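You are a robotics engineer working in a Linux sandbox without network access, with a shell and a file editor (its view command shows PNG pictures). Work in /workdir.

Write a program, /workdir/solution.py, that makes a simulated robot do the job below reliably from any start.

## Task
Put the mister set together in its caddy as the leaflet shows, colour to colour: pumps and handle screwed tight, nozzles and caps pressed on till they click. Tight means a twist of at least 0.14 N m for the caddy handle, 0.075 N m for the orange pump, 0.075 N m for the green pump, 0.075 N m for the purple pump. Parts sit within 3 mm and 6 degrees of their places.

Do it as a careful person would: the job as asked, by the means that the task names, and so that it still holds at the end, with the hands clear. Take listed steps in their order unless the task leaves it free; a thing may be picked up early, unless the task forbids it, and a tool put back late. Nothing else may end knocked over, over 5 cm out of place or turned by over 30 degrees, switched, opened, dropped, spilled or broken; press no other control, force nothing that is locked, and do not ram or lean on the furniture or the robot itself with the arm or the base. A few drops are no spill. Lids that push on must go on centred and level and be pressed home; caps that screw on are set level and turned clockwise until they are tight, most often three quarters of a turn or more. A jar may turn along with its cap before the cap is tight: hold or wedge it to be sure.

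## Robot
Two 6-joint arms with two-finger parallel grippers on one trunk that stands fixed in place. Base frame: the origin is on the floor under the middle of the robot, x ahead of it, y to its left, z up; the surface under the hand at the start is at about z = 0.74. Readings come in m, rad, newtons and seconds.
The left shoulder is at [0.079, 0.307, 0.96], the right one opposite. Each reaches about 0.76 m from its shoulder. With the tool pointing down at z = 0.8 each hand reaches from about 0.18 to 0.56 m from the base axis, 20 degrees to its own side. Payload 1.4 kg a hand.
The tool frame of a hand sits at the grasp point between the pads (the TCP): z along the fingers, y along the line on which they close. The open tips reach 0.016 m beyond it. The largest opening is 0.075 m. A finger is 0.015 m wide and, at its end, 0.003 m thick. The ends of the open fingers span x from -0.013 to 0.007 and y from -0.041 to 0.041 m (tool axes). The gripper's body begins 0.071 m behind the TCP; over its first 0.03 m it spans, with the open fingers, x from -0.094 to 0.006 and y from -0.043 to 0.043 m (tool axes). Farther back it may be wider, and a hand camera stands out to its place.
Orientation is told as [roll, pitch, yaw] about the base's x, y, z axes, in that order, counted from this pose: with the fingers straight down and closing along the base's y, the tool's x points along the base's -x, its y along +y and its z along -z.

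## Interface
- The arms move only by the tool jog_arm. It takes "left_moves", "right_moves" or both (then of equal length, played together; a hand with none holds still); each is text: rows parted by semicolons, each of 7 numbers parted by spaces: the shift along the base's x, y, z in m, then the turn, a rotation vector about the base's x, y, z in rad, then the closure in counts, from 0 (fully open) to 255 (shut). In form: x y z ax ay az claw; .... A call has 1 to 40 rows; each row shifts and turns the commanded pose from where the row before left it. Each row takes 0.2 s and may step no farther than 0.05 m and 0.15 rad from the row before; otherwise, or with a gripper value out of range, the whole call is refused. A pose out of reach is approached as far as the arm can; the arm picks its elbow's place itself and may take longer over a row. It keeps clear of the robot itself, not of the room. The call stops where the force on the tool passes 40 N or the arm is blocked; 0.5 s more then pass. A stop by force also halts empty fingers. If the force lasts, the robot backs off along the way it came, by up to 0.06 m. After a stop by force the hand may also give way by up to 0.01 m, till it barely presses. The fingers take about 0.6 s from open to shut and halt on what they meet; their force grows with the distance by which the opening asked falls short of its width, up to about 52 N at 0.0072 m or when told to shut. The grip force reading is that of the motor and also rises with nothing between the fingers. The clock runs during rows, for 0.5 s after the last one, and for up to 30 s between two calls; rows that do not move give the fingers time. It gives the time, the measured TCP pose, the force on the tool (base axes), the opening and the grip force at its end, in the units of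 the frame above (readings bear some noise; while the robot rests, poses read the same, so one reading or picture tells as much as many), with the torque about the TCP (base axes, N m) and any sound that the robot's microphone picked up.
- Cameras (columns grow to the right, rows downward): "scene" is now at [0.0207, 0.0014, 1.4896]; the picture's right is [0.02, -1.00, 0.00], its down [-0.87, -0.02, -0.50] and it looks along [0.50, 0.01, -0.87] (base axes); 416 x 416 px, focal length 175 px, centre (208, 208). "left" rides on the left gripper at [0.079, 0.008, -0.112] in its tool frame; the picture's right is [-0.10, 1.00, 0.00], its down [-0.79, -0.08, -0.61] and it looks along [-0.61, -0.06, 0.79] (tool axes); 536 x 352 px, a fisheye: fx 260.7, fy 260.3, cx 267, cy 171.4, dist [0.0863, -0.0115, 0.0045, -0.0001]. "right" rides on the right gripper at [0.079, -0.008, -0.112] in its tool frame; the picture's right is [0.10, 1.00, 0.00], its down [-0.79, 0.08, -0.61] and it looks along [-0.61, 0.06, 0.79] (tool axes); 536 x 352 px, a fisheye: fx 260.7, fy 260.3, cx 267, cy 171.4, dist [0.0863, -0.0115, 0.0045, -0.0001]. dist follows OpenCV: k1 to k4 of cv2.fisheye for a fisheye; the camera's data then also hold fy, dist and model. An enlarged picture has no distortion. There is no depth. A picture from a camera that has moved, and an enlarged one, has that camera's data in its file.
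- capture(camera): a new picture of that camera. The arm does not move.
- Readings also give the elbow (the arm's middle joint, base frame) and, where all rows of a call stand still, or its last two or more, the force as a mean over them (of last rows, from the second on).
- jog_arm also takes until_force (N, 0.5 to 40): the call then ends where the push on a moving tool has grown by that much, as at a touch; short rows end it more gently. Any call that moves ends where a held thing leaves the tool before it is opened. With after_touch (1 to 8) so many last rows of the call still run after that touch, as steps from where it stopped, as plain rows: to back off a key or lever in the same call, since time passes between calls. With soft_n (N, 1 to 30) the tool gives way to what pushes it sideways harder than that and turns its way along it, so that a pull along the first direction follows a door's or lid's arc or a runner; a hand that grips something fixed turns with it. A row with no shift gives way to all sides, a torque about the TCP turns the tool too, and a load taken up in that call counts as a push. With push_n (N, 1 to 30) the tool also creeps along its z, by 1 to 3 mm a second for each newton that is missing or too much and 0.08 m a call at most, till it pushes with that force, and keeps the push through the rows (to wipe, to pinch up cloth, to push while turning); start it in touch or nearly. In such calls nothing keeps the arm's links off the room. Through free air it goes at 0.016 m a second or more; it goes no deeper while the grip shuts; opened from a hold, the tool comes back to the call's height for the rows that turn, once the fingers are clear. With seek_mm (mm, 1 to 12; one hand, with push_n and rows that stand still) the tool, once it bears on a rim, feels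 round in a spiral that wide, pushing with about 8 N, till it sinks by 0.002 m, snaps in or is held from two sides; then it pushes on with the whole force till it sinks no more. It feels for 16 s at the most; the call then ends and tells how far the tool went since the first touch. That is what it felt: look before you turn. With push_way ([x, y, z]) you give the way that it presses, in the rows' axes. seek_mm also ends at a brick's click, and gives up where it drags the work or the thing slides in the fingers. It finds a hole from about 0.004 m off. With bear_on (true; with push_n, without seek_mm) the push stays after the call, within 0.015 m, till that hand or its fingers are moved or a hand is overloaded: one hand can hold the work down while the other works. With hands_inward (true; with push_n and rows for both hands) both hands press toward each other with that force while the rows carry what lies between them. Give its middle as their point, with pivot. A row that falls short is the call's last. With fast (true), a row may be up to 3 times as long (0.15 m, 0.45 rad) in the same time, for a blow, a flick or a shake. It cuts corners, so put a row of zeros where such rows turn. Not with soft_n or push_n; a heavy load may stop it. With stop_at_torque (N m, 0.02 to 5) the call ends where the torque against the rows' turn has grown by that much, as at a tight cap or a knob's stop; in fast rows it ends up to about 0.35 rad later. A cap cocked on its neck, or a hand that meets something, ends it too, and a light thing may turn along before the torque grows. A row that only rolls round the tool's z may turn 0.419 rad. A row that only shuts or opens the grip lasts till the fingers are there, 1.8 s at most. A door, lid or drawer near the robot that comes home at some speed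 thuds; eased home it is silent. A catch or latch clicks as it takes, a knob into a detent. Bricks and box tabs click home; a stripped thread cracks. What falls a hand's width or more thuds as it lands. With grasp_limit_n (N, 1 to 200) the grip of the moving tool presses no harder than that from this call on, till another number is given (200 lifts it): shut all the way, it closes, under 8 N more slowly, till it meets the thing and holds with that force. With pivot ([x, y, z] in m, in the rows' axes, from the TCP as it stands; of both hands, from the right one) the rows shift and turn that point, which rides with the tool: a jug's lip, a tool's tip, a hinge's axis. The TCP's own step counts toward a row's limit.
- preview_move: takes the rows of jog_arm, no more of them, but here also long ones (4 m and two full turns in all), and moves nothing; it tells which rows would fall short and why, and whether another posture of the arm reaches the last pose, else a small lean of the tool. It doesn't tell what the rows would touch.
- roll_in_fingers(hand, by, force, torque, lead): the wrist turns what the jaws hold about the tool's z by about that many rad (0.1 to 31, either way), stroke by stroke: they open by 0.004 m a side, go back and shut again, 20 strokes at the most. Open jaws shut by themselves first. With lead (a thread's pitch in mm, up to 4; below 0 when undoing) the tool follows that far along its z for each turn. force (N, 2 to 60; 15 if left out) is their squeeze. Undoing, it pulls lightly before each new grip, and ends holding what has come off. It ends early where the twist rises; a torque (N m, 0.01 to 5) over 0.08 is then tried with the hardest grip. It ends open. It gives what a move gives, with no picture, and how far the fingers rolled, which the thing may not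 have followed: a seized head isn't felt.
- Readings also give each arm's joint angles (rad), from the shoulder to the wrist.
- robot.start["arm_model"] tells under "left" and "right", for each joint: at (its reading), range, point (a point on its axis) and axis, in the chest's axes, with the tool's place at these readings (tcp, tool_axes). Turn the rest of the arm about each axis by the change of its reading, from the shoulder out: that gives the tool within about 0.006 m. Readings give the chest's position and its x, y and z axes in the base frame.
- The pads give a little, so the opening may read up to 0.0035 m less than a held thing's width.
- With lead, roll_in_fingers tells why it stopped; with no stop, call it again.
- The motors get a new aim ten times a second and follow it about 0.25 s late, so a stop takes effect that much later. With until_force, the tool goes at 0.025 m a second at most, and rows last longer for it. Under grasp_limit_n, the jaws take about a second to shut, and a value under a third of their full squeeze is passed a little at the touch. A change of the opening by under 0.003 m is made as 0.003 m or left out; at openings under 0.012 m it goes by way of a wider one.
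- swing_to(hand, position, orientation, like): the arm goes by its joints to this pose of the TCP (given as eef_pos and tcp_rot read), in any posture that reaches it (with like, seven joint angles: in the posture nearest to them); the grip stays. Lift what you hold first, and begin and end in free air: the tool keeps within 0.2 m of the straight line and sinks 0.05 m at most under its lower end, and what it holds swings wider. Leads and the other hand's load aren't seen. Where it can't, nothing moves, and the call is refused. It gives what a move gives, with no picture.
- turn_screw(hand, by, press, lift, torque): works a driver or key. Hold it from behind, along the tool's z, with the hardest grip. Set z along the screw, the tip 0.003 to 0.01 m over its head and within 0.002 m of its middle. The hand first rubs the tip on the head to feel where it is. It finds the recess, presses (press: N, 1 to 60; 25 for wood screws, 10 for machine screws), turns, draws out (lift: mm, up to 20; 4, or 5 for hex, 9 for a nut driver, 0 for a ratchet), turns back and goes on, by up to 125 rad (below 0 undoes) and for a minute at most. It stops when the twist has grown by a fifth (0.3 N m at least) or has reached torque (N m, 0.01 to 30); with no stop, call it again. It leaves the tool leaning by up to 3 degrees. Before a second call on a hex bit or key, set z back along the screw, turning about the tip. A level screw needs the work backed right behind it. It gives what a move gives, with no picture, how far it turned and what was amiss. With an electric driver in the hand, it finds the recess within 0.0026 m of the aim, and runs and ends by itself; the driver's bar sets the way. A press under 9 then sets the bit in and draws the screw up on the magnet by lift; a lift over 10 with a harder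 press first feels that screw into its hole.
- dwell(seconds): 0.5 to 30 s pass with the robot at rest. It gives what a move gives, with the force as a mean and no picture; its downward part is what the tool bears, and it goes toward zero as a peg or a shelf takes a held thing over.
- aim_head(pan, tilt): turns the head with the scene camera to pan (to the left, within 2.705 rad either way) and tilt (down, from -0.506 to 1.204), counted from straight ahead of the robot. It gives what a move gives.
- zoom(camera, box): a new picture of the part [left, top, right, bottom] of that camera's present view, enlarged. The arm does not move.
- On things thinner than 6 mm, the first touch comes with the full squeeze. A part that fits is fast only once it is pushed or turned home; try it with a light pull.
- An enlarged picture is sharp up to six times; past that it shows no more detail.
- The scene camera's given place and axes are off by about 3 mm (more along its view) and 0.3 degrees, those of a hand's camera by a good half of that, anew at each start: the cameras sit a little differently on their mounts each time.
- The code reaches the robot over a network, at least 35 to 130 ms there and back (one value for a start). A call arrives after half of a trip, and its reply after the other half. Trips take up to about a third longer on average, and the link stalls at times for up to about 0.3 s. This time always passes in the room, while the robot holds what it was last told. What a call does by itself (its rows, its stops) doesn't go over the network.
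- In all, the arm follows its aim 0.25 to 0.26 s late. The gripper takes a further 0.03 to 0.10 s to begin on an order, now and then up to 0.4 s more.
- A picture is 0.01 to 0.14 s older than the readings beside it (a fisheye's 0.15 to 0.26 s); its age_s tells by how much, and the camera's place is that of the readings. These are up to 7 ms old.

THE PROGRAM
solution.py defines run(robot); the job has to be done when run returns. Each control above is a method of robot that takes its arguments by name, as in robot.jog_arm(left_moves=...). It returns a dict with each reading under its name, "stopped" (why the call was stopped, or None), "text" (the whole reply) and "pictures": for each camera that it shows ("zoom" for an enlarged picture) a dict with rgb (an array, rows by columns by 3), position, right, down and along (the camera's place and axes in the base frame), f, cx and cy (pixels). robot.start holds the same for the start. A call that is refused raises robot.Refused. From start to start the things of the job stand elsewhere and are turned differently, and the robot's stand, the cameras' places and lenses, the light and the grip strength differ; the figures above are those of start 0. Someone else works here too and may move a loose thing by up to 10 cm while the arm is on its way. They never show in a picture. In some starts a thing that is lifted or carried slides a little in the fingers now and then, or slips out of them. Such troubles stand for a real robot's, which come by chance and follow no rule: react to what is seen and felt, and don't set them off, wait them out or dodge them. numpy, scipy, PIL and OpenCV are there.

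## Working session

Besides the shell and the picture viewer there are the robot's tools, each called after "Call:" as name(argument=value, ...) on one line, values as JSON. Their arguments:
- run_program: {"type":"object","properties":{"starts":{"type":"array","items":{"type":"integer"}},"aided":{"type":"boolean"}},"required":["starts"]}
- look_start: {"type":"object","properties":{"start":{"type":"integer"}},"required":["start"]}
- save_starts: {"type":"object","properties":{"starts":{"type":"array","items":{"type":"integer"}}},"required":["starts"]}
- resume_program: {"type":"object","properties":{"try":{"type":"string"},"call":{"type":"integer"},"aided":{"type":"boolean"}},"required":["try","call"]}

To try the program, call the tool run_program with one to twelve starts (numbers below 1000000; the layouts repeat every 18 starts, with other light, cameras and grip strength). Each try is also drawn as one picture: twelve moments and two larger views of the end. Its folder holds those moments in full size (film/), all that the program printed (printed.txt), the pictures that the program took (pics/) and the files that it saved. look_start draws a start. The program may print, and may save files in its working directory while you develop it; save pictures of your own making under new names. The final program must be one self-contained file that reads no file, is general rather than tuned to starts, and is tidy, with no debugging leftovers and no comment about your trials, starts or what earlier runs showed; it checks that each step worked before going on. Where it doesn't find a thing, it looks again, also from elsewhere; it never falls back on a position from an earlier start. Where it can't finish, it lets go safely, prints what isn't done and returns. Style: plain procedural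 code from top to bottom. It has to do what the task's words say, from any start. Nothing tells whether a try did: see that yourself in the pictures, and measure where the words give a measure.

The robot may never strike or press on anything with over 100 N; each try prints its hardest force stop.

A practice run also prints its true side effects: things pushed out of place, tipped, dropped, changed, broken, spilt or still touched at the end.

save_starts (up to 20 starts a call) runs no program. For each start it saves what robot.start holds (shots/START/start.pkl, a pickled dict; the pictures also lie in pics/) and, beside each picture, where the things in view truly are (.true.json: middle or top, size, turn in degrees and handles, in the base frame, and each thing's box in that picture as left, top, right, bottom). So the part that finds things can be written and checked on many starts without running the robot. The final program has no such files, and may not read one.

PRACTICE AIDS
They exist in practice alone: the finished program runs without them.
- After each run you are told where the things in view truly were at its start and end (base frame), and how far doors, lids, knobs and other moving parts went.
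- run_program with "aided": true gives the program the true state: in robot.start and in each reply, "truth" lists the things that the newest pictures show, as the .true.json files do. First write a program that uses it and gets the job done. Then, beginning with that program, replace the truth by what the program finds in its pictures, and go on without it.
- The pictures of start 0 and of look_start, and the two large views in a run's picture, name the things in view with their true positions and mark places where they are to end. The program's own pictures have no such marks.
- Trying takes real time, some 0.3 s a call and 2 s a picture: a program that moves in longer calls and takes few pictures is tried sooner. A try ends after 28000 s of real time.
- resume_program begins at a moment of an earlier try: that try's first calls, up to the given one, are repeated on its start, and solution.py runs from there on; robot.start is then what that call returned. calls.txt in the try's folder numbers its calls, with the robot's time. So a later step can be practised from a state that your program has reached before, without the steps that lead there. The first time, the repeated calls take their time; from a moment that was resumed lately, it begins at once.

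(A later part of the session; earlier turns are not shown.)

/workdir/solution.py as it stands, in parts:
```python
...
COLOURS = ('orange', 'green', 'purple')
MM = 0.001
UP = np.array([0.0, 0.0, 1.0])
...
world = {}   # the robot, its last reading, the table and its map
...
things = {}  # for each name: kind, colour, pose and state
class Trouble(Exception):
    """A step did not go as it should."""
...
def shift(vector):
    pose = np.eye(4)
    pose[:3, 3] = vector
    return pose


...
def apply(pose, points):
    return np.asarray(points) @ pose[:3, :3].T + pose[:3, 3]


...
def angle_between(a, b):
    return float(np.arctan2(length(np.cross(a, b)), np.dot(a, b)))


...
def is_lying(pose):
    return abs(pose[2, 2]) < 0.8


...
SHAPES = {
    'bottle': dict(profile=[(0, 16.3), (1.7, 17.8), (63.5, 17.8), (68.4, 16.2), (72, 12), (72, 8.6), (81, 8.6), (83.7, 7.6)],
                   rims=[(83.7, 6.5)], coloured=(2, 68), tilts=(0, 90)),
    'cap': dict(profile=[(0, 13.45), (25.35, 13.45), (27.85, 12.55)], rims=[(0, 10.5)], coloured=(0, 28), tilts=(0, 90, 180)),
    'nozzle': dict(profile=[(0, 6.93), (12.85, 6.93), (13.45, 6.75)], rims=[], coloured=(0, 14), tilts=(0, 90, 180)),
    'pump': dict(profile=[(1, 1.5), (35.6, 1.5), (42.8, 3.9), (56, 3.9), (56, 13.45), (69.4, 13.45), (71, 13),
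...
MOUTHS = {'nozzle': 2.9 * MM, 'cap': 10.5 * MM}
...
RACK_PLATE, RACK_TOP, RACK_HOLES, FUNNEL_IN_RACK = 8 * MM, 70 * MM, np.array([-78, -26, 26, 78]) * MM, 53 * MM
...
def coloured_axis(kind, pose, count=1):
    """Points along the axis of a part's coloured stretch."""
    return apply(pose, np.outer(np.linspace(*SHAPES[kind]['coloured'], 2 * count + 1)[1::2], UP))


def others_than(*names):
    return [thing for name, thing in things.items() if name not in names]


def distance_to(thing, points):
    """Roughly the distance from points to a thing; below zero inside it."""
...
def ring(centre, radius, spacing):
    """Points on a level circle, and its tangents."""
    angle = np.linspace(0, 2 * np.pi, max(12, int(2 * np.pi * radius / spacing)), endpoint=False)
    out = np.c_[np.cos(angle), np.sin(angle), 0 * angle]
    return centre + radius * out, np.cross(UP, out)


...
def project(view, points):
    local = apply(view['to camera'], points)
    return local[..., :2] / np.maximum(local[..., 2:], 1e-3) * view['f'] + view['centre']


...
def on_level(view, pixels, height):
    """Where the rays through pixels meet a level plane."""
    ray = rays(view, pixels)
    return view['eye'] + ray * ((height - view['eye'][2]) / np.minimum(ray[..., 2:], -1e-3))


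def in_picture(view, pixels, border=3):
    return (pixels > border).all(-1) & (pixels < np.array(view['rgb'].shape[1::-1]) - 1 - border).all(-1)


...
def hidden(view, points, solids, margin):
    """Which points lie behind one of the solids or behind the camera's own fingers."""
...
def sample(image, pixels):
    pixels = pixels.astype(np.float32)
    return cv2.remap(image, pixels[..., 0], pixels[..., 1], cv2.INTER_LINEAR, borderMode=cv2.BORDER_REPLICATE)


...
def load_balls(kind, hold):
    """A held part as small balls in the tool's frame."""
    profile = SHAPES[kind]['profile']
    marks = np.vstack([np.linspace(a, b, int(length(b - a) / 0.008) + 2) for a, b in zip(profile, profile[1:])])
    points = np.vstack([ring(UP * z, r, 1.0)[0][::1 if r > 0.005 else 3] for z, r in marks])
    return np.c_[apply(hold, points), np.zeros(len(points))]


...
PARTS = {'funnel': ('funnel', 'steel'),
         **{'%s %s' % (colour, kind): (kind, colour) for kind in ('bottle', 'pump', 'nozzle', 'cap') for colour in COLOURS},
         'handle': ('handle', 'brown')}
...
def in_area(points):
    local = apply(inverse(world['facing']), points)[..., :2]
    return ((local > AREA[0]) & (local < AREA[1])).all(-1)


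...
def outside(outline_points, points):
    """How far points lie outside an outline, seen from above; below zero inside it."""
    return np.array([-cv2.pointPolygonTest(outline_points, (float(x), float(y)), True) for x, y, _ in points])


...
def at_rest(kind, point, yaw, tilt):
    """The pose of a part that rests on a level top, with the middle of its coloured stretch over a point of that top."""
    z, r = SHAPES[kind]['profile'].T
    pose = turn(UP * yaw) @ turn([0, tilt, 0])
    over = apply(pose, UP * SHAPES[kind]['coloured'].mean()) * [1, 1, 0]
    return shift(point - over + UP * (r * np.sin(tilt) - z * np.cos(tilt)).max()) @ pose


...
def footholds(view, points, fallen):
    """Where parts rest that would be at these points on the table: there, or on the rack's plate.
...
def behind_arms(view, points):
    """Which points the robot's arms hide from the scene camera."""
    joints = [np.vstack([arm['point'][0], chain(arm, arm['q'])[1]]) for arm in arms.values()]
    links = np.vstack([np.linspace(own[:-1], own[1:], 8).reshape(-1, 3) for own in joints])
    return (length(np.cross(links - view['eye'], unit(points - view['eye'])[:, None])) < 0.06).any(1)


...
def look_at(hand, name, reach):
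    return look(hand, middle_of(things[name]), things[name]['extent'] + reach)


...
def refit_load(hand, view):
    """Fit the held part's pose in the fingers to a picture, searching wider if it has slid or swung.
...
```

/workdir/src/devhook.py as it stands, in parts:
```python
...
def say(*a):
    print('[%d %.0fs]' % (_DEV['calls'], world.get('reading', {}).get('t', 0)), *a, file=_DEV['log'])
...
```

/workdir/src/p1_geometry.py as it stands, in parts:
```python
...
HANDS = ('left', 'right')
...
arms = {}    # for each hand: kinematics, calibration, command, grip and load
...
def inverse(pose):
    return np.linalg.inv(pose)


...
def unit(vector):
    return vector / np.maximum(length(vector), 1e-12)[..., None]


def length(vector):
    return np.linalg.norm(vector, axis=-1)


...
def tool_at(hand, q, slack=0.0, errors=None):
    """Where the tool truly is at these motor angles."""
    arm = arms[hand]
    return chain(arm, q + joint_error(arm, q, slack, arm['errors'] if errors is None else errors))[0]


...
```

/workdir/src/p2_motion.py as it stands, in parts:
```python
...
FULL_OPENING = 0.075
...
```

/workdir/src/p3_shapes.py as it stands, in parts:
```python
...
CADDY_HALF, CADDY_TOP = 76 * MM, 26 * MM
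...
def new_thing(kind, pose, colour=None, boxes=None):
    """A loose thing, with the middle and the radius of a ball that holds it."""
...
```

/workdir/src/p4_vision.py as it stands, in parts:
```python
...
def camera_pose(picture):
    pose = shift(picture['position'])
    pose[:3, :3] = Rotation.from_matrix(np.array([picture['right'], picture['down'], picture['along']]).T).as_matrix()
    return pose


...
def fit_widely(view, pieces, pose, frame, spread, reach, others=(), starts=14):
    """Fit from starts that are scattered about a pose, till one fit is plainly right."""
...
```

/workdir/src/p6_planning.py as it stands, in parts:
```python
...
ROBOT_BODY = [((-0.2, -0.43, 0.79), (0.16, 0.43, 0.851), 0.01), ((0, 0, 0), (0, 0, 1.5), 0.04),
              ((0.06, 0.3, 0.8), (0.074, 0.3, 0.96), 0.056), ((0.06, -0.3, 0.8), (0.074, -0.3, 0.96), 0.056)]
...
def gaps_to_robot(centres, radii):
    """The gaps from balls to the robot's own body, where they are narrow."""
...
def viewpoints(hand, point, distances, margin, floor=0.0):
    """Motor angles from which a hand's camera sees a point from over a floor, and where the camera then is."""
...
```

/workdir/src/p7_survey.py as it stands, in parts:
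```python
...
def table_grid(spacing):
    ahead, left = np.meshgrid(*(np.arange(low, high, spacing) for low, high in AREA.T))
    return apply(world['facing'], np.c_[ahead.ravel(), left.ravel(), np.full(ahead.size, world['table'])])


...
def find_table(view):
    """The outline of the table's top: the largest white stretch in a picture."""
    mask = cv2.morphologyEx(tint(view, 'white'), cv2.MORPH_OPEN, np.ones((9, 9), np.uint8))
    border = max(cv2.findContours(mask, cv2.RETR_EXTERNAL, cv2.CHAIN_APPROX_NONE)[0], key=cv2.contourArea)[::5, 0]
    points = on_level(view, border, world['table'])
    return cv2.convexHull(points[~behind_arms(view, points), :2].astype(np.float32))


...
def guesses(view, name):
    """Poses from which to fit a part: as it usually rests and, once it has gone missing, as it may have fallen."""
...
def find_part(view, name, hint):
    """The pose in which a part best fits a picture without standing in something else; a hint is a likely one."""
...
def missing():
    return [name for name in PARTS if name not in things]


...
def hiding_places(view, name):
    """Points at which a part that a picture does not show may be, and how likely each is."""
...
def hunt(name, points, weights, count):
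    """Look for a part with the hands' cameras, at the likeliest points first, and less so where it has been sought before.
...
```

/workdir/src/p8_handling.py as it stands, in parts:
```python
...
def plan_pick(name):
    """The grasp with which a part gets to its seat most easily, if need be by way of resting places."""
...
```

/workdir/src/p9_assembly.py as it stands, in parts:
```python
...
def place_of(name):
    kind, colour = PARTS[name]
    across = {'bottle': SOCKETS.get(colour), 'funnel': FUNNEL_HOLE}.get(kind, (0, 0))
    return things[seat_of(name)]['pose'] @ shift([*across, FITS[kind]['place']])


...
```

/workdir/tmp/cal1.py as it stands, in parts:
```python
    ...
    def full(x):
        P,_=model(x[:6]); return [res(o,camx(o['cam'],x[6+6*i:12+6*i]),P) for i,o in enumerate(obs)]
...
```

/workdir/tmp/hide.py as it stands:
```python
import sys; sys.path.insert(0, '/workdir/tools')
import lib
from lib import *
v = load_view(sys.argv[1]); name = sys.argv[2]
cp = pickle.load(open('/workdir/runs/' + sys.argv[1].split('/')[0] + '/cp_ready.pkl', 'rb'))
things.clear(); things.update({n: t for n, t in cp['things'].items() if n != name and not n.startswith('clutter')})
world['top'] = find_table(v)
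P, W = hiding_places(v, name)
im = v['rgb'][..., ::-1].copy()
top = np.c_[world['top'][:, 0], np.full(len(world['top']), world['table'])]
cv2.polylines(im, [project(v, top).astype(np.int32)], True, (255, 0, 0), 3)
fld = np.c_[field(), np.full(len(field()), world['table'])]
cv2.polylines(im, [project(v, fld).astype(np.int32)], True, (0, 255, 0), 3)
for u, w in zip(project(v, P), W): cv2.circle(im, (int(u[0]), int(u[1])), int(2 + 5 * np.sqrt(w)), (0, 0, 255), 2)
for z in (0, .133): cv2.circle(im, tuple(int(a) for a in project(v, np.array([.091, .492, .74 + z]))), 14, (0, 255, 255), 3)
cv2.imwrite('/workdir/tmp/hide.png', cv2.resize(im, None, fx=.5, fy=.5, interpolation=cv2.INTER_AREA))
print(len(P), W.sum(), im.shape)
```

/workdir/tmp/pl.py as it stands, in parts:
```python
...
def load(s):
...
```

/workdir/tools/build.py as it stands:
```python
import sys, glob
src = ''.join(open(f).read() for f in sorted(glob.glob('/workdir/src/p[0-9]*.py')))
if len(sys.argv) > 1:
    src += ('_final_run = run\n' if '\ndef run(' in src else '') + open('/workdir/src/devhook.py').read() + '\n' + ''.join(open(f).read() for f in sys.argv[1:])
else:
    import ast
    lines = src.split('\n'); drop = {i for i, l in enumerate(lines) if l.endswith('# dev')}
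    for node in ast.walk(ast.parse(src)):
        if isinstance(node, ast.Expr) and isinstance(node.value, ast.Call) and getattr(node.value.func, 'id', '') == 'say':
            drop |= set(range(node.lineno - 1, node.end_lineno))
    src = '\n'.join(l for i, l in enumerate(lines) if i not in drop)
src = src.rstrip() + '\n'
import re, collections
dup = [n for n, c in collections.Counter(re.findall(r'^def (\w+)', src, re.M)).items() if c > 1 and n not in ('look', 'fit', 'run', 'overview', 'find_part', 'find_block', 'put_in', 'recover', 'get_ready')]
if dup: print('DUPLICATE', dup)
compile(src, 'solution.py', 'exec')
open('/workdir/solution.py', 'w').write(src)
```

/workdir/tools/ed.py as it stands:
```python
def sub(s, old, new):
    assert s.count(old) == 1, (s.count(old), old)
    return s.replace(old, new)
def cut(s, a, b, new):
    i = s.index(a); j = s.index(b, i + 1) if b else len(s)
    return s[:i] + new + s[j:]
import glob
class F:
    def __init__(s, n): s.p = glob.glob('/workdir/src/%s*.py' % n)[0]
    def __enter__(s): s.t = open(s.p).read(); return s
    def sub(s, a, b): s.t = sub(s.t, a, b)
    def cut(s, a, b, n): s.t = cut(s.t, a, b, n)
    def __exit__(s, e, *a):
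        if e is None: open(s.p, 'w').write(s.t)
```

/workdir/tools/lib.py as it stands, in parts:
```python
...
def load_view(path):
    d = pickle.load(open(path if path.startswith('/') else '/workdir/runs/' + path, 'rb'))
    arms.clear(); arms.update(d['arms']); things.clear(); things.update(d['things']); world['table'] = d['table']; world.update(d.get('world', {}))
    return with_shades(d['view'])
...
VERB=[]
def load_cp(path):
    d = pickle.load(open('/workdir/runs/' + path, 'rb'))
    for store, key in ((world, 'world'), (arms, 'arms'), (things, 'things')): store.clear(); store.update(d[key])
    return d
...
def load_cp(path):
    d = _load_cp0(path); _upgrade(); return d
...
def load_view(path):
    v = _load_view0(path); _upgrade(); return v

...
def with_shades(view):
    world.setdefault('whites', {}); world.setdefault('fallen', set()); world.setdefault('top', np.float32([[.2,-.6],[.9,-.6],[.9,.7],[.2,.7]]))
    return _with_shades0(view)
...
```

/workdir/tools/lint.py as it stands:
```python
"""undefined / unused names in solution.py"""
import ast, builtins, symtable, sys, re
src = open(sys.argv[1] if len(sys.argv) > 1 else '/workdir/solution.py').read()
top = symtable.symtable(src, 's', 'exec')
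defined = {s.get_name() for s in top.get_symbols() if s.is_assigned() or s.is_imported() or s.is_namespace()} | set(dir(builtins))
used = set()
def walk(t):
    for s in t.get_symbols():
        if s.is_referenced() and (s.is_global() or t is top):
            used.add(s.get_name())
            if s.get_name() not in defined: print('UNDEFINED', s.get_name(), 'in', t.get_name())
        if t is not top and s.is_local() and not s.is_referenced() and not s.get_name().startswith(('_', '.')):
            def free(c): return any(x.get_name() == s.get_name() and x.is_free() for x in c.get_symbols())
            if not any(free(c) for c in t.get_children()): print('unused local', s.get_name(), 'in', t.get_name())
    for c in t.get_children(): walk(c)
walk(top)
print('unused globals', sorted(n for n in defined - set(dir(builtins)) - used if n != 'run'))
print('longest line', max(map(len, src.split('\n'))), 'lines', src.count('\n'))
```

```bash
cd /workdir && cat > tmp/e065.py <<'EOF'
import sys; sys.path.insert(0, 'tools')
from ed import F
with F('p7') as f:
    f.sub('''STEPS = ('funnel', 'bottle', 'pump', 'nozzle', 'cap', 'handle')
''', '''STEPS = ('funnel', 'bottle', 'pump', 'nozzle', 'cap', 'handle')
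# The tilts at which to look for a long part that has fallen with one end on something.
PROPPED_TILTS = np.radians([60, 76, 104, 120])
''')
    f.sub('''def colour_share(view, name, pose):''', '''def is_propped(kind, pose):
    """Whether a part is tilted as it cannot be on a level top alone."""
    return np.abs(SHAPES[kind]['tilts'] - angle_between(pose[:3, 2], UP)).min() > 0.12


def gap_to_others(name, pose):
    points = load_balls(PARTS[name][0], pose)[:, :3]
    return min(distance_to(other, points).min() for other in others_than(name))


def colour_share(view, name, pose):''')
    f.sub('''    spread = [doubt, doubt] + ([1.3 * MM, 0, 0.03, 30 * doubt] if is_lying(pose) else [1 * MM, 0.003, 0.003, 0])
''', '''    rise, pitch = (5 * MM, 0.12) if is_propped(kind, pose) else (1.3 * MM, 0.03)
    spread = [doubt, doubt] + ([rise, 0, pitch, 30 * doubt] if is_lying(pose) else [1 * MM, 0.003, 0.003, 0])
''')
    f.sub('''    world['fallen'].add(name)
    world['searched'][name].clear()
''', '''    world['fallen'].add(name)
''')
    f.sub('''def blobs(view, name, height, beyond):
    """The footholds of the clearest unexplained patches of a part's colour and size, taken to be at a height over them.

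    They may lie so far beyond the outline of the table.
    """
''', '''def on_table(points):
    return in_area(points) & (outside(world['top'], points) < 0.015)


def blobs(view, name, height, propped=False):
    """The footholds of the clearest unexplained patches of a part's colour and size, taken to be at a height over them."""
''')
    f.sub('''    feet = footholds(view, on_level(view, pixels, world['table'] + height), fallen)
    feet = feet[in_area(feet) & (outside(world['top'], feet) < beyond)]
''', '''    points = on_level(view, pixels, world['table'] + height)
    feet = points - UP * height if propped else footholds(view, points, fallen)
    feet = feet[on_table(feet)]
''')
    f.sub('''    on_table = np.c_[points[:, :2], np.full(len(points), world['table'])]
''', '''    below = np.c_[points[:, :2], np.full(len(points), world['table'])]
''')
    f.sub('''    feet = on_table
''', '''    feet = below
''')
    f.sub('''higher = on_table + slopes''', '''higher = below + slopes''')
    f.sub('''    kind = PARTS[name][0]
    poses = []
    if kind == 'funnel' and 'rack' in things:
        poses = [things['rack']['pose'] @ shift([0, y, FUNNEL_IN_RACK]) for y in RACK_HOLES]
    for tilt in SHAPES[kind]['tilts'][:None if name in world['fallen'] else 1 - bool(poses)]:
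        height = coloured_axis(kind, at_rest(kind, np.zeros(3), 0, tilt))[0, 2]
        for foot in blobs(view, name, height, 0.01 if view['camera'] == 'scene' else 0.2):
            poses += [at_rest(kind, foot, yaw, tilt) for yaw in (np.arange(0, 6.28, 0.35) if np.sin(tilt) > 0.5 else [0])]
    return poses
''', '''    kind, poses = PARTS[name][0], []
    tilts = SHAPES[kind]['tilts'][:1]
    if kind == 'funnel' and 'rack' in things:
        poses, tilts = [things['rack']['pose'] @ shift([0, y, FUNNEL_IN_RACK]) for y in RACK_HOLES], []
    if name in world['fallen']:
        tilts = np.r_[SHAPES[kind]['tilts'], PROPPED_TILTS if SHAPES[kind]['height'] > 50 * MM else []]
    for tilt in tilts:
        rested = at_rest(kind, np.zeros(3), 0, tilt)
        for foot in blobs(view, name, coloured_axis(kind, rested)[0, 2], is_propped(kind, rested)):
            poses += [at_rest(kind, foot, yaw, tilt) for yaw in (np.arange(0, 6.28, 0.35) if np.sin(tilt) > 0.5 else [0])]
    return [pose for pose in poses if not is_propped(kind, pose) or abs(gap_to_others(name, pose)) < 8 * MM]
''')
    f.sub('''            if hint is not None and pose[:3, 2] @ hint[:3, 2] < -0.5:''', '''            if is_propped(kind, pose):
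                score *= 0.92 if gap_to_others(name, pose) < 6 * MM else 0.6
            if hint is not None and pose[:3, 2] @ hint[:3, 2] < -0.5:''')
    f.sub('''    points = points[in_area(points)]
    return points[~hidden(view, points, [t for t in things.values() if t['colour'] == colour or t['kind'] in ('caddy', 'leaflet')], 4 * MM)]
''', '''    points = points[on_table(points)]
    alike = [t for t in things.values() if colour not in COLOURS or t['colour'] == colour or t['kind'] in ('caddy', 'leaflet')]
    return points[~hidden(view, points, alike, 4 * MM)]
''')
    f.sub('''    covered = hidden(view, points, others_than('leaflet'), -1 * MM) & (outside(world['top'], points) < 0)
    points = points[covered | behind_arms(view, points) | ~in_picture(view, project(view, points))]
''', '''    covered = hidden(view, points, others_than('leaflet'), -1 * MM) | behind_arms(view, points)
    points = points[on_table(points) & (covered | ~in_picture(view, project(view, points)))]
''')
    f.sub('''blobs(view, name, height, 0.2) + UP * height''', '''blobs(view, name, height) + UP * height''')
    f.sub('''    inner, outer = (sample(view['shades'], project(view, apply(pose, ring(UP * end, MOUTHS[kind] + off, 1)[0]))[None])[0, :, 3]
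                    for off in (-1.1 * MM, 1.1 * MM))
    say('   mouth %.3f' % np.median(outer - inner))
    return np.median(outer - inner) > 0.15
''', '''    radii = np.r_[MOUTHS[kind] * np.linspace(0, 0.9, 4), MOUTHS[kind] + np.linspace(0.5, 2, 4) * MM]
    shades = sample(view['shades'], project(view, apply(pose, np.array([ring(UP * end, radius, 1)[0] for radius in radii]))))[..., 3]
    say('   mouth %.3f' % np.median(shades[4:].max(0) - shades[:4].min(0)))
    return np.median(shades[4:].max(0) - shades[:4].min(0)) > 0.45
''')
with F('p8') as f:
    f.sub('''lost=False, snapped=False,
''', '''lost=False, snapped=False, setbacks=0,
''')
    f.sub('''        raise Trouble('the fingers have missed the %s' % name)
''', '''        raise Trouble('the fingers have missed the %s' % name)
    world['searched'][name].clear()
''')
with F('p9') as f:
    f.sub('''    """Bring a hand out of where it got into trouble. It keeps what it holds, unless that may be caught on its seat."""
''', '''    """Bring a hand out of where it got into trouble. It keeps what it holds, unless that may be caught on its seat.

    A part that does not show in the fingers, or gives trouble twice in one hold, is to be put down and looked at anew.
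    """
''')
    f.sub('''        if not refit_load(hand, look_at(hand, name, 10 * MM)):
            things[name]['aside'] = True
''', '''        arm['setbacks'] += 1
        if not refit_load(hand, look_at(hand, name, 10 * MM)) or arm['setbacks'] > 1:
            things[name].update({'aside': True, 'way up': np.zeros(3)})
''')
EOF
python3 tmp/e065.py && python3 tools/build.py && python3 tools/lint.py | grep -v "unused local"; python3 tmp/hide.py 063_start218/v/020.pkl handle; grep -n "def outside" -A4 src/p7*.py; awk 'length > 140 {print FILENAME": "FNR}' solution.py
```

```text
unused globals []
longest line 139 lines 2576
569 189.13889659481399 (1248, 2080, 3)
59:def outside(outline_points, points):
60-    """How far points lie outside an outline, seen from above; below zero inside it."""
61-    return np.array([-cv2.pointPolygonTest(outline_points, (float(x), float(y)), True) for x, y, _ in points])
62-
63-
```

View /workdir/tmp/hide.png

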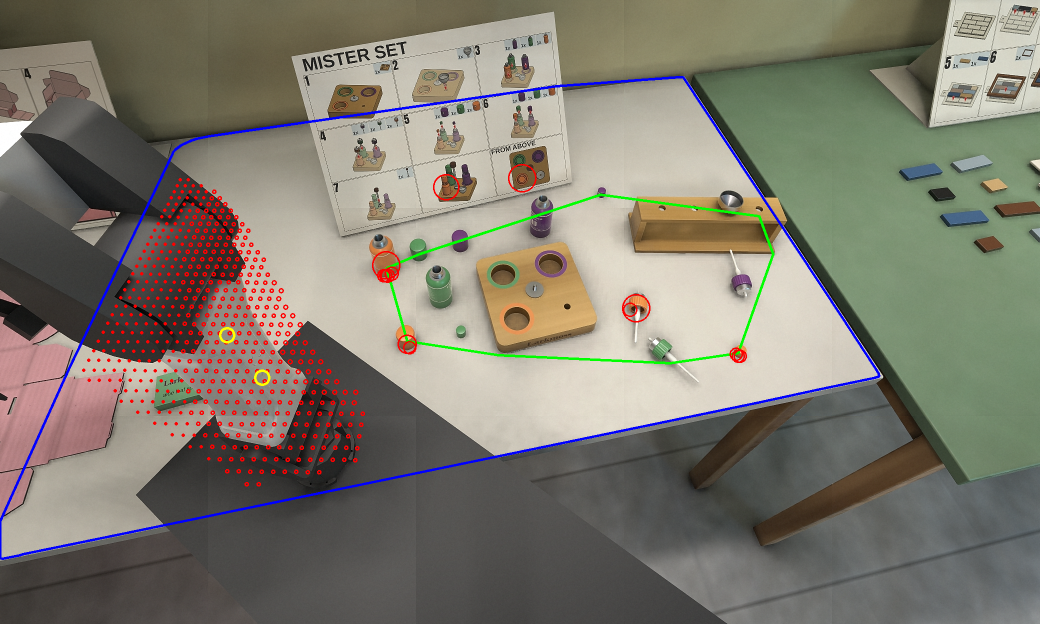

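```bash
cd /workdir && cat > tmp/e065b.py <<'EOF'
import sys; sys.path.insert(0, 'tools')
from ed import F
with F('p7') as f:
    f.sub('''    alike = [t for t in things.values() if colour not in COLOURS or t['colour'] == colour or t['kind'] in ('caddy', 'leaflet')]
    return points[~hidden(view, points, alike, 4 * MM)]
''', '''    return points[~hidden(view, points, [t for t in things.values() if t['colour'] == colour or t['kind'] in ('caddy', 'leaflet')], 4 * MM)]
''')
    f.sub('''    weights = np.r_[np.ones(len(points)), np.full(len(traces), min(5.0, 60 / (len(traces) + 1))), np.full(len(patches), 25.0)]
    points = np.vstack([points, traces, patches])
''', '''    hints = np.vstack([traces, patches])
    weights = np.r_[np.full(len(traces), min(5.0, 60 / (len(traces) + 1))), np.full(len(patches), 25.0)]
    if colour not in COLOURS:  # shade on any other thing looks brown or grey
        weights[hidden(view, on_level(view, project(view, hints), world['table']), things.values(), 4 * MM)] *= 0.05
    points, weights = np.vstack([points, hints]), np.r_[np.ones(len(points)), weights]
''')
EOF
python3 tmp/e065b.py; cat > tmp/huntsim.py <<'EOF'
import sys, glob, os; sys.path.insert(0, '/workdir/tools')
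import lib
from lib import *
H = np.array([.091, .492, .74])
for run in ('063_start218', '057_start200', '053_start182', '050_start146', '051_start164'):
    fs = [f for f in sorted(glob.glob('/workdir/runs/%s/v/*.pkl' % run))[:30] if os.path.getsize(f) > 2e6]
    world.clear(); v = load_view(fs[1])
    cp = pickle.load(open('/workdir/runs/%s/cp_ready.pkl' % run, 'rb'))
    things.clear(); things.update({n: t for n, t in cp['things'].items() if n != 'handle' and not n.startswith('clutter')})
    world['top'] = find_table(v); world['searched'] = {n: [] for n in PARTS}
    P, W = hiding_places(v, 'handle')
    print(run, os.path.basename(fs[1]), len(P), '%.1f' % W.sum())
    def fake(hand, q, point, radius):
        arms[hand]['q'] = q; arms[hand]['width'] = FULL_OPENING
        arms[hand]['tool'] = tool_at(hand, q)
        cam = tool_at(hand, q) @ arms[hand]['mount']; d = length(point - cam[:3, 3])
        half = np.clip(np.arctan(radius / d), 30 / 260, 176 / 260)
        z = unit(point - cam[:3, 3]); x = unit(np.cross(cam[:3, 1], z)); pose = cam.copy(); pose[:3, :3] = np.c_[x, np.cross(z, x), z]
        view = {'camera': hand, 'rgb': np.zeros((536, 536, 3)), 'f': 268 / np.tan(half), 'centre': np.array([268., 268]), 'eye': cam[:3, 3], 'to camera': inverse(pose)}
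        pts = H + np.outer([0, .07, .133], UP)
        print('   look', hand, point, 'eye', cam[:3, 3], 'handle seen', in_picture(view, project(view, pts)) & ~hidden(view, pts, [], MM))
        return view
    lib.look_from = fake; lib.find_parts = lambda *a: None
    hunt('handle', P, W, 5)
EOF
python3 tmp/huntsim.py; grep -n "def tool_now" -A4 src/p*.py
```

```text
063_start218 020.pkl 692 46.6
   look left [0.28 0.4  0.88] eye [0.34 0.49 1.11] handle seen [ True False False]
   look left [0.51 0.33 0.88] eye [0.63 0.1  1.08] handle seen [ True False False]
   look left [0.41 0.09 0.88] eye [-0.1  -0.02  0.87] handle seen [False False False]
   look right [0.09 0.35 0.88] eye [-0.08 -0.24  0.82] handle seen [ True  True  True]
   look left [0.33 0.47 0.75] eye [0.36 0.83 0.98] handle seen [False False False]
057_start200 020.pkl 403 23.7
   look left [0.28 0.4  0.87] eye [0.38 0.53 1.1 ] handle seen [False False False]
   look left [0.51 0.33 0.87] eye [0.73 0.08 1.11] handle seen [ True  True False]
   look left [0.4  0.09 0.87] eye [-0.11 -0.11  0.87] handle seen [False False False]
   look left [0.19 0.57 0.87] eye [0.41 0.73 1.12] handle seen [ True  True  True]
   look left [0.21 0.3  0.87] eye [0.38 0.36 1.13] handle seen [ True False False]
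053_start182 020.pkl 134 11.5
   look left [0.28 0.4  0.88] eye [0.36 0.48 1.1 ] handle seen [ True  True False]
   look left [0.51 0.33 0.88] eye [0.64 0.06 1.06] handle seen [ True  True False]
   look left [0.4  0.09 0.88] eye [ 0.03 -0.3   0.93] handle seen [False False False]
   look left [0.19 0.58 0.88] eye [0.43 0.73 1.14] handle seen [ True  True  True]
   look left [0.2  0.3  0.88] eye [0.39 0.28 1.14] handle seen [ True  True False]
050_start146 020.pkl 209 13.9
   look left [0.28 0.4  0.87] eye [0.31 0.24 1.06] handle seen [ True  True  True]
   look left [0.51 0.33 0.87] eye [0.86 0.47 1.14] handle seen [False False False]
   look left [0.4  0.09 0.87] eye [1.12 0.1  1.02] handle seen [False False False]
   look left [0.33 0.47 0.75] eye [0.3  1.23 0.75] handle seen [False False False]
051_start164 020.pkl 741 48.8
   look left [0.77 0.32 0.87] eye [0.64 0.05 1.24] handle seen [False False False]
   look left [0.51 0.33 0.87] eye [ 0.69 -0.36  0.85] handle seen [False False False]
   look left [0.4  0.09 0.87] eye [ 1.43 -0.02  1.18] handle seen [False False False]
   look left [0.27 0.4  0.87] eye [1.4  0.54 1.18] handle seen [ True  True  True]
src/p1_geometry.py:233:def tool_now(hand):
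src/p1_geometry.py-234-    return tool_at(hand, arms[hand]['q'], arms[hand]['slack'])
src/p1_geometry.py-235-
src/p1_geometry.py-236-
```

```bash
cd /workdir && sed -i "/arms\[hand\]\['tool'\] = /d" tmp/huntsim.py && python3 - <<'EOF'
import sys; sys.path.insert(0, 'tools')
from ed import F
with F('p7') as f:
    f.sub("things.values(), 4 * MM)] *= 0.05", "things.values(), 4 * MM)] *= 0.01")
EOF
python3 tmp/huntsim.py
```

```text
063_start218 020.pkl 692 40.1
   look left [0.1  0.4  0.88] eye [0.1  0.38 1.09] handle seen [ True  True  True]
   look left [0.15 0.58 0.88] eye [0.12 0.51 1.08] handle seen [ True  True  True]
   look left [0.   0.42 0.88] eye [0.01 0.4  1.09] handle seen [ True  True  True]
   look left [0.28 0.4  0.88] eye [0.26 0.41 1.09] handle seen [False False False]
   look left [0.51 0.33 0.88] eye [0.44 0.3  1.08] handle seen [False False False]
057_start200 020.pkl 403 17.2
   look left [0.19 0.57 0.87] eye [0.15 0.5  1.08] handle seen [ True  True False]
053_start182 020.pkl 134 5.0
   look left [0.19 0.58 0.88] eye [0.16 0.51 1.08] handle seen [ True  True False]
   look left [0.28 0.4  0.88] eye [0.26 0.41 1.09] handle seen [False False False]
   look left [0.51 0.33 0.88] eye [0.43 0.3  1.08] handle seen [False False False]
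   look left [0.4  0.09 0.88] eye [0.33 0.11 1.08] handle seen [False False False]
   look left [0.43 0.41 0.88] eye [0.36 0.37 1.08] handle seen [False False False]
050_start146 020.pkl 209 7.4
   look left [0.19 0.57 0.87] eye [0.15 0.5  1.08] handle seen [ True  True  True]
051_start164 020.pkl 741 42.3
   look left [0.77 0.36 0.87] eye [0.47 0.29 1.1 ] handle seen [False False False]
   look left [0.21 0.59 0.87] eye [0.17 0.53 1.08] handle seen [False False False]
```

```bash
cd /workdir && cat > tmp/vp.py <<'EOF'
import sys, glob, os; sys.path.insert(0, '/workdir/tools')
import lib
from lib import *
for run in ('063_start218', '057_start200', '051_start164'):
    load_cp(run + '/cp_ready.pkl'); things.pop('handle', None)
    for floor in (0.129, 0.0):
        print(run, floor)
        for y in (.64, .58, .52, .46):
            print('  y %.2f' % y, [tuple(len(viewpoints(h, np.array([x, y, .873]), (0.22, 0.3, 0.38), 0.03, floor)[0]) for h in HANDS) for x in (0, .06, .12, .18, .24)])
EOF
python3 tmp/vp.py; cat >> tmp/huntsim.py <<'EOF'
    print('   searched', np.array(world['searched']['handle'])[:, :2].round(2).tolist())
EOF
python3 tmp/huntsim.py | grep -v "   look"
```

```text
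063_start218 0.129
  y 0.64 [(93, 0), (90, 0), (93, 0), (95, 0), (92, 0)]
  y 0.58 [(87, 0), (85, 0), (87, 0), (88, 0), (93, 0)]
  y 0.52 [(67, 0), (67, 0), (69, 0), (79, 0), (85, 0)]
  y 0.46 [(38, 0), (41, 0), (45, 0), (56, 0), (78, 0)]
063_start218 0.0
  y 0.64 [(93, 0), (90, 0), (93, 0), (95, 0), (92, 0)]
  y 0.58 [(87, 0), (85, 0), (87, 0), (88, 0), (93, 0)]
  y 0.52 [(67, 0), (67, 0), (69, 0), (79, 0), (85, 0)]
  y 0.46 [(38, 0), (41, 0), (45, 0), (56, 0), (78, 0)]
057_start200 0.129
  y 0.64 [(92, 0), (90, 0), (92, 0), (95, 0), (91, 0)]
  y 0.58 [(87, 0), (85, 0), (87, 0), (88, 0), (92, 0)]
  y 0.52 [(67, 0), (67, 0), (69, 0), (79, 0), (85, 0)]
  y 0.46 [(38, 0), (41, 0), (45, 0), (56, 0), (78, 0)]
057_start200 0.0
  y 0.64 [(92, 0), (90, 0), (92, 0), (95, 0), (91, 0)]
  y 0.58 [(87, 0), (85, 0), (87, 0), (88, 0), (92, 0)]
  y 0.52 [(67, 0), (67, 0), (69, 0), (79, 0), (85, 0)]
  y 0.46 [(38, 0), (41, 0), (45, 0), (56, 0), (78, 0)]
051_start164 0.129
  y 0.64 [(92, 0), (90, 0), (92, 0), (95, 0), (90, 0)]
  y 0.58 [(87, 0), (85, 0), (87, 0), (88, 0), (92, 0)]
  y 0.52 [(67, 0), (67, 0), (69, 0), (79, 0), (85, 0)]
  y 0.46 [(38, 0), (41, 0), (45, 0), (56, 0), (77, 0)]
051_start164 0.0
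  y 0.64 [(92, 0), (90, 0), (92, 0), (95, 0), (90, 0)]
  y 0.58 [(87, 0), (85, 0), (87, 0), (88, 0), (92, 0)]
  y 0.52 [(67, 0), (67, 0), (69, 0), (79, 0), (85, 0)]
  y 0.46 [(38, 0), (41, 0), (45, 0), (56, 0), (77, 0)]
063_start218 020.pkl 692 40.1
   searched [[0.1, 0.4], [0.15, 0.58], [0.0, 0.42], [0.28, 0.4], [0.51, 0.33]]
057_start200 020.pkl 403 17.2
   searched [[0.81, 0.34], [0.88, 0.23], [0.19, 0.57], [0.79, 0.38], [0.93, 0.16]]
053_start182 020.pkl 134 5.0
   searched [[0.19, 0.58], [0.28, 0.4], [0.51, 0.33], [0.4, 0.09], [0.43, 0.41]]
050_start146 020.pkl 209 7.4
   searched [[0.19, 0.57], [0.82, 0.35], [0.89, 0.24], [0.75, 0.46], [0.94, 0.18]]
051_start164 020.pkl 741 42.3
   searched [[0.78, 0.33], [0.85, 0.22], [0.91, 0.15], [0.77, 0.36], [0.21, 0.59]]
```

```bash
cd /workdir && python3 - <<'EOF'
import sys; sys.path.insert(0, 'tools')
from ed import F
with F('p7') as f:
    f.sub('''    covered = hidden(view, points, others_than('leaflet'), -1 * MM) | behind_arms(view, points)
    points = points[on_table(points) & (covered | ~in_picture(view, project(view, points)))]
''', '''    covered = hidden(view, points, things.values(), -1 * MM) | behind_arms(view, points) | ~in_picture(view, project(view, points))
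    walled_off = hidden(view, points, [thing for thing in things.values() if thing['kind'] == 'leaflet'], 0.0)
    points = points[covered & on_table(points) & ~walled_off & (gaps_to_robot(points, 0.0) > 0)]
''')
    f.sub('''    for _ in range(count):
        if name in things or not len(points):
            return
''', '''    for _ in range(3 * count):
        if name in things or not len(points) or not count:
            return
''')
    f.sub('''        if view:
            sought = missing()
''', '''        if view:
            sought, count = missing(), count - 1
''')
EOF
sed -i "s|    print(run, os.path.basename(fs\[1\]), len(P), '%.1f' % W.sum())|    print(run, os.path.basename(fs[1]), len(P), '%.1f' % W.sum(), 'hidden', behind_arms(v, H + np.outer([0, .07, .133], UP)), 'nearest', length(P - H - UP * .133).min().round(3), find_part(v, 'handle', None)[0])|" tmp/huntsim.py; python3 tmp/huntsim.py; for r in 057_start200 053_start182 050_start146 051_start164; do grep -m1 "found handle" runs/$r/dev.txt; done
```

```text
063_start218 020.pkl 637 34.1 hidden [ True  True  True] nearest 0.004 0.3559322
   look left [0.1  0.42 0.88] eye [0.09 0.4  1.09] handle seen [ True  True  True]
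   look left [0.17 0.59 0.88] eye [0.13 0.53 1.08] handle seen [ True  True False]
   look left [0.04 0.51 0.88] eye [0.02 0.5  1.09] handle seen [ True  True  True]
   look left [0.28 0.4  0.88] eye [0.26 0.41 1.09] handle seen [False False False]
   look left [0.51 0.33 0.88] eye [0.44 0.3  1.08] handle seen [False False False]
   searched [[0.1, 0.42], [0.17, 0.59], [0.04, 0.51], [0.28, 0.4], [0.51, 0.33]]
057_start200 020.pkl 297 14.1 hidden [ True  True  True] nearest 0.082 0.36990792
   look left [0.19 0.57 0.87] eye [0.15 0.5  1.08] handle seen [ True  True False]
   look left [0.28 0.4  0.87] eye [0.26 0.41 1.09] handle seen [False False False]
   look left [0.51 0.33 0.87] eye [0.44 0.3  1.08] handle seen [False False False]
   look left [0.4  0.09 0.87] eye [0.33 0.11 1.08] handle seen [False False False]
   look left [0.43 0.42 0.87] eye [0.37 0.37 1.08] handle seen [False False False]
   searched [[0.81, 0.34], [0.88, 0.23], [0.19, 0.57], [0.79, 0.37], [0.93, 0.16], [0.28, 0.4], [0.51, 0.33], [0.4, 0.09], [0.85, 0.27], [0.78, 0.39], [0.43, 0.42]]
053_start182 020.pkl 134 5.0 hidden [ True  True  True] nearest 0.083 0.36956522
   look left [0.19 0.58 0.88] eye [0.16 0.51 1.08] handle seen [ True  True False]
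   look left [0.28 0.4  0.88] eye [0.26 0.41 1.09] handle seen [False False False]
   look left [0.51 0.33 0.88] eye [0.43 0.3  1.08] handle seen [False False False]
   look left [0.4  0.09 0.88] eye [0.33 0.11 1.08] handle seen [False False False]
   look left [0.43 0.41 0.88] eye [0.36 0.37 1.08] handle seen [False False False]
   searched [[0.19, 0.58], [0.28, 0.4], [0.51, 0.33], [0.4, 0.09], [0.43, 0.41]]
050_start146 020.pkl 168 6.2 hidden [ True  True  True] nearest 0.079 0.39924976
   look left [0.19 0.57 0.87] eye [0.15 0.5  1.08] handle seen [ True  True  True]
   look left [0.28 0.4  0.87] eye [0.27 0.41 1.09] handle seen [False False False]
   look left [0.51 0.33 0.87] eye [0.43 0.3  1.08] handle seen [False False False]
   look left [0.4  0.09 0.87] eye [0.33 0.11 1.08] handle seen [False False False]
   look left [0.33 0.46 0.75] eye [0.31 0.48 1.05] handle seen [False False False]
   searched [[0.19, 0.57], [0.82, 0.35], [0.89, 0.24], [0.94, 0.18], [0.79, 0.39], [0.28, 0.4], [0.51, 0.33], [0.4, 0.09], [0.85, 0.3], [0.93, 0.19], [0.81, 0.37], [0.33, 0.46]]
051_start164 020.pkl 546 35.8 hidden [ True  True  True] nearest 0.091 0.33519116
   look left [0.77 0.34 0.87] eye [0.47 0.29 1.1 ] handle seen [False False False]
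   look left [0.21 0.59 0.87] eye [0.17 0.53 1.08] handle seen [False False False]
   look left [0.76 0.4  0.87] eye [0.46 0.32 1.1 ] handle seen [False False False]
   look left [0.51 0.33 0.87] eye [0.43 0.3  1.08] handle seen [False False False]
   look left [0.4  0.09 0.87] eye [0.32 0.11 1.08] handle seen [False False False]
   searched [[0.78, 0.33], [0.85, 0.22], [0.91, 0.15], [0.77, 0.34], [0.21, 0.59], [0.9, 0.16], [0.86, 0.21], [0.92, 0.12], [0.76, 0.4], [0.51, 0.33], [0.4, 0.09]]
[900 1556s]   found handle 0.94 [ 90.7  491.94 742.13] [0. 0. 1.]
[917 1627s]   found handle 0.90 [ 91.22 492.48 741.71] [ 0. -0.  1.]
[899 1562s]   found handle 0.85 [ 90.44 490.31 741.89] [0. 0. 1.]
[94 177s]   found handle 0.76 [453.42 262.16 741.75] [-0.  0.  1.]
```

```bash
cd /workdir && python3 tmp/hide.py 057_start200/v/020.pkl handle
```

```text
297 14.090310731883472 (832, 1664, 3)
```

View /workdir/tmp/hide.png

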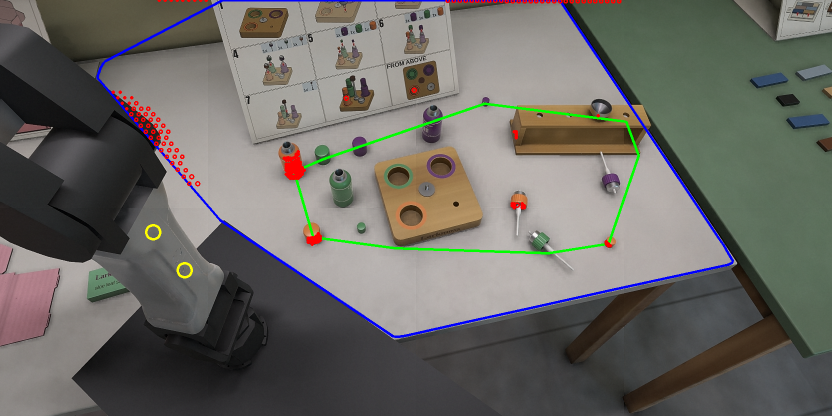

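```bash
cd /workdir && python3 - <<'EOF'
import sys; sys.path.insert(0, 'tools')
from ed import F
with F('p7') as f:
    f.sub('''def on_table(points):
    return in_area(points) & (outside(world['top'], points) < 0.015)
''', '''def unseen_by(view, points):
    """Which points a picture of the scene camera leaves out, or has behind the arms."""
    return behind_arms(view, points) | ~in_picture(view, project(view, points))


def may_be_table(view, points):
    """Which points are over the table's outline or, for a hand's camera, near a stretch that the overview did not show."""
    unseen = length(points[:, None, :2] - world['unseen'][:, :2]).min(1, initial=np.inf) < 0.05
    return in_area(points) & ((outside(world['top'], points) < 0.015) | (unseen & (view['camera'] != 'scene')))
''')
    f.sub("    feet = feet[on_table(feet)]\n", "    feet = feet[may_be_table(view, feet)]\n")
    f.sub("    points = points[on_table(points)]\n", "    points = points[in_area(points)]\n")
    f.sub('''    covered = hidden(view, points, things.values(), -1 * MM) | behind_arms(view, points) | ~in_picture(view, project(view, points))
    walled_off = hidden(view, points, [thing for thing in things.values() if thing['kind'] == 'leaflet'], 0.0)
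    points = points[covered & on_table(points) & ~walled_off & (gaps_to_robot(points, 0.0) > 0)]
''', '''    covered = hidden(view, points, others_than('leaflet'), -1 * MM) & (outside(world['top'], points) < 0)
    points = points[(covered | unseen_by(view, points)) & (gaps_to_robot(points * [1, 1, 0] + UP * 0.82, 0.0) > 0)]
''')
    f.sub('''    world['top'] = find_table(view)
''', '''    spots = table_grid(0.02)
    world.update(top=find_table(view), unseen=spots[unseen_by(view, spots)])
''')
EOF
cat >> tools/lib.py <<'EOF'
_upgrade2 = _upgrade
def _upgrade():
    _upgrade2(); world.setdefault('unseen', np.zeros((0, 3)))
EOF
grep -n "def behind_arms" -A6 src/p7*.py; python3 tmp/huntsim.py
```

```text
378:def behind_arms(view, points):
379-    """Which points the robot's arms hide from the scene camera."""
380-    joints = [np.vstack([arm['point'][0], chain(arm, arm['q'])[1]]) for arm in arms.values()]
381-    links = np.vstack([np.linspace(own[:-1], own[1:], 8).reshape(-1, 3) for own in joints])
382-    return (length(np.cross(links - view['eye'], unit(points - view['eye'])[:, None])) < 0.06).any(1)
383-
384-
063_start218 020.pkl 534 23.2 hidden [ True  True  True] nearest 0.004 0.3559322
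   look left [0.13 0.5  0.88] eye [0.11 0.51 1.09] handle seen [ True  True  True]
   look left [0.18 0.64 0.88] eye [0.12 0.6  1.08] handle seen [False False False]
   look left [0.28 0.4  0.88] eye [0.26 0.41 1.09] handle seen [False False False]
   look left [0.51 0.33 0.88] eye [0.44 0.3  1.08] handle seen [False False False]
   look left [0.41 0.09 0.88] eye [0.33 0.11 1.08] handle seen [False False False]
   searched [[0.13, 0.5], [0.18, 0.64], [0.28, 0.4], [0.51, 0.33], [0.41, 0.09]]
057_start200 020.pkl 808 37.8 hidden [ True  True  True] nearest 0.007 0.36990792
   look left [0.13 0.5  0.87] eye [0.11 0.51 1.09] handle seen [ True  True  True]
   look left [0.19 0.64 0.87] eye [0.13 0.6  1.08] handle seen [False False False]
   look left [0.76 0.43 0.87] eye [0.47 0.34 1.1 ] handle seen [False False False]
   look left [0.28 0.4  0.87] eye [0.26 0.41 1.09] handle seen [False False False]
   look left [0.51 0.33 0.87] eye [0.44 0.3  1.08] handle seen [False False False]
   searched [[0.13, 0.5], [0.19, 0.64], [0.81, 0.34], [0.88, 0.23], [0.95, 0.12], [0.79, 0.38], [0.69, 0.53], [0.99, 0.07], [0.76, 0.43], [0.28, 0.4], [0.51, 0.33]]
053_start182 020.pkl 429 22.4 hidden [ True  True  True] nearest 0.004 0.36956522
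   look left [0.13 0.5  0.88] eye [0.11 0.51 1.09] handle seen [ True  True  True]
   look left [0.18 0.63 0.88] eye [0.15 0.57 1.08] handle seen [False False False]
   look left [0.28 0.4  0.88] eye [0.26 0.41 1.09] handle seen [False False False]
   look left [0.51 0.33 0.88] eye [0.43 0.3  1.08] handle seen [False False False]
   look left [0.4  0.09 0.88] eye [0.33 0.11 1.08] handle seen [False False False]
   searched [[0.13, 0.5], [0.18, 0.63], [0.28, 0.4], [0.51, 0.33], [0.4, 0.09]]
050_start146 020.pkl 589 25.8 hidden [ True  True  True] nearest 0.004 0.39924976
   look left [0.13 0.5  0.87] eye [0.11 0.51 1.09] handle seen [ True  True  True]
   look left [0.17 0.64 0.87] eye [0.14 0.57 1.08] handle seen [False False False]
   look left [0.28 0.4  0.87] eye [0.27 0.41 1.09] handle seen [False False False]
   look left [0.51 0.33 0.87] eye [0.43 0.3  1.08] handle seen [False False False]
   look left [0.4  0.09 0.87] eye [0.33 0.11 1.08] handle seen [False False False]
   searched [[0.13, 0.5], [0.17, 0.64], [0.82, 0.35], [0.89, 0.24], [0.75, 0.46], [0.96, 0.14], [0.28, 0.4], [0.51, 0.33], [0.4, 0.09]]
051_start164 020.pkl 1203 67.2 hidden [ True  True  True] nearest 0.005 0.33519116
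   look left [0.14 0.5  0.87] eye [0.12 0.51 1.09] handle seen [ True  True  True]
   look left [0.77 0.36 0.87] eye [0.47 0.29 1.1 ] handle seen [False False False]
   look left [0.2  0.64 0.87] eye [0.14 0.6  1.08] handle seen [False False False]
   look left [0.01 0.48 0.87] eye [0.   0.46 1.09] handle seen [ True  True  True]
   look left [0.75 0.43 0.87] eye [0.46 0.34 1.1 ] handle seen [False False False]
   searched [[0.78, 0.33], [0.14, 0.5], [0.85, 0.22], [0.93, 0.12], [0.77, 0.36], [0.2, 0.64], [0.88, 0.19], [0.94, 0.09], [0.6, 0.61], [0.69, 0.53], [0.01, 0.48], [0.97, 0.08], [0.75, 0.43]]
```

```bash
cd /workdir && python3 - <<'EOF'
import sys; sys.path.insert(0, 'tools')
from ed import F
with F('p7') as f:
    f.sub('''    points = points[(covered | unseen_by(view, points)) & (gaps_to_robot(points * [1, 1, 0] + UP * 0.82, 0.0) > 0)]
''', '''    under_plate = gaps_to_robot(points * [1, 1, 0] + UP * ROBOT_BODY[0][0][2], 0.0) < 0
    points = points[(covered | unseen_by(view, points)) & ~under_plate]
''')
EOF
cat > tmp/prop.py <<'EOF'
import sys, glob, os, time; sys.path.insert(0, '/workdir/tools')
import lib
from lib import *
load_cp('063_start218/cp_orange_bottle_272.pkl')
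for n in ('funnel', 'orange bottle', 'green bottle'):
    things[n] = dict(new_thing(PARTS[n][0], place_of(n), PARTS[n][1]), state='set')
things.pop('purple bottle', None); things.pop('handle', None); world['fallen'].add('purple bottle'); world['whites'] = {}
for n in [n for n in things if n.startswith('clutter')]: del things[n]
base = dict(things)
d = '/workdir/runs/064_start254/pics/'
for f in sorted(glob.glob(d + '*_zoom.json'), key=lambda f: int(os.path.basename(f).split('_')[0])):
    k = int(os.path.basename(f).split('_')[0]); j = json.load(open(f))
    if k < 270 or j['position'][2] > 1.35: continue
    P = camera_pose(j)
    mk = lambda P: with_shades(dict(camera='scene', rgb=cv2.imread(f[:-4] + 'png')[..., ::-1].copy(), f=j['f'], centre=np.array([j['cx'], j['cy']]) - .5, eye=P[:3, 3], **{'to camera': inverse(P)}))
    world['whites'] = {}
    v = mk(P); C = things['caddy']['pose']
    if not in_picture(v, project(v, np.array([.498, .171, .768])), 30): continue
    pose, share, _ = fit_widely(v, [('caddy', np.eye(4))], C, C @ shift(UP * CADDY_TOP), [.015, .015, .008, .05, .05, .08], .03, others_than('caddy'), 30)
    v = mk(C @ inverse(pose) @ P); t0 = time.time()
    n = len(guesses(v, 'purple bottle'))
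    s, p = find_part(v, 'purple bottle', None)
    print(k, 'caddy %.2f' % share, 'guesses', n, 'score %.2f' % s, None if p is None else (apply(p, UP * .042) * 1000, 'tilt %.0f' % np.degrees(angle_between(p[:3, 2], UP)), 'gap %.1f' % (1000 * gap_to_others('purple bottle', p))), '%.1fs' % (time.time() - t0))
    if s > .7 and share > .7: keep = p
things['purple bottle'] = new_thing('bottle', keep, 'purple'); lib.VERB.append(1)
plan_pick('purple bottle')
EOF
OMP_NUM_THREADS=1 timeout 500 python3 tmp/prop.py
```

```text
271 caddy 0.89 guesses 69 score 0.88 (array([503.04, 169.72, 766.12]), 'tilt 119', 'gap 2.2') 3.3s
292 caddy 0.95 guesses 106 score 0.89 (array([496.89, 173.21, 770.81]), 'tilt 122', 'gap 2.2') 5.2s
355 caddy 0.95 guesses 113 score 0.88 (array([496.62, 173.64, 771.54]), 'tilt 122', 'gap 2.3') 5.4s
408 caddy 0.00 guesses 53 score 0.61 (array([496.54, 178.17, 751.25]), 'tilt 122', 'gap -1.8') 2.3s
424 caddy 0.91 guesses 82 score 0.84 (array([499.29, 170.89, 766.5 ]), 'tilt 120', 'gap -0.8') 3.3s
479 caddy 0.94 guesses 78 score 0.89 (array([498.32, 172.65, 765.05]), 'tilt 123', 'gap 0.0') 3.4s
493 caddy 0.00 guesses 50 score 0.70 (array([490.81, 181.77, 754.34]), 'tilt 110', 'gap -10.0') 2.2s
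553 caddy 0.95 guesses 60 score 0.47 (array([476.16, 190.93, 784.22]), 'tilt 0', 'gap -9.7') 2.5s
602 caddy 0.87 guesses 59 score 0.84 (array([501.17, 169.6 , 763.06]), 'tilt 118', 'gap -1.4') 2.8s
 plan purple bottle left lean -130 span 36 roll 0.00 open 56 grasp 0.2 total 22.7
```

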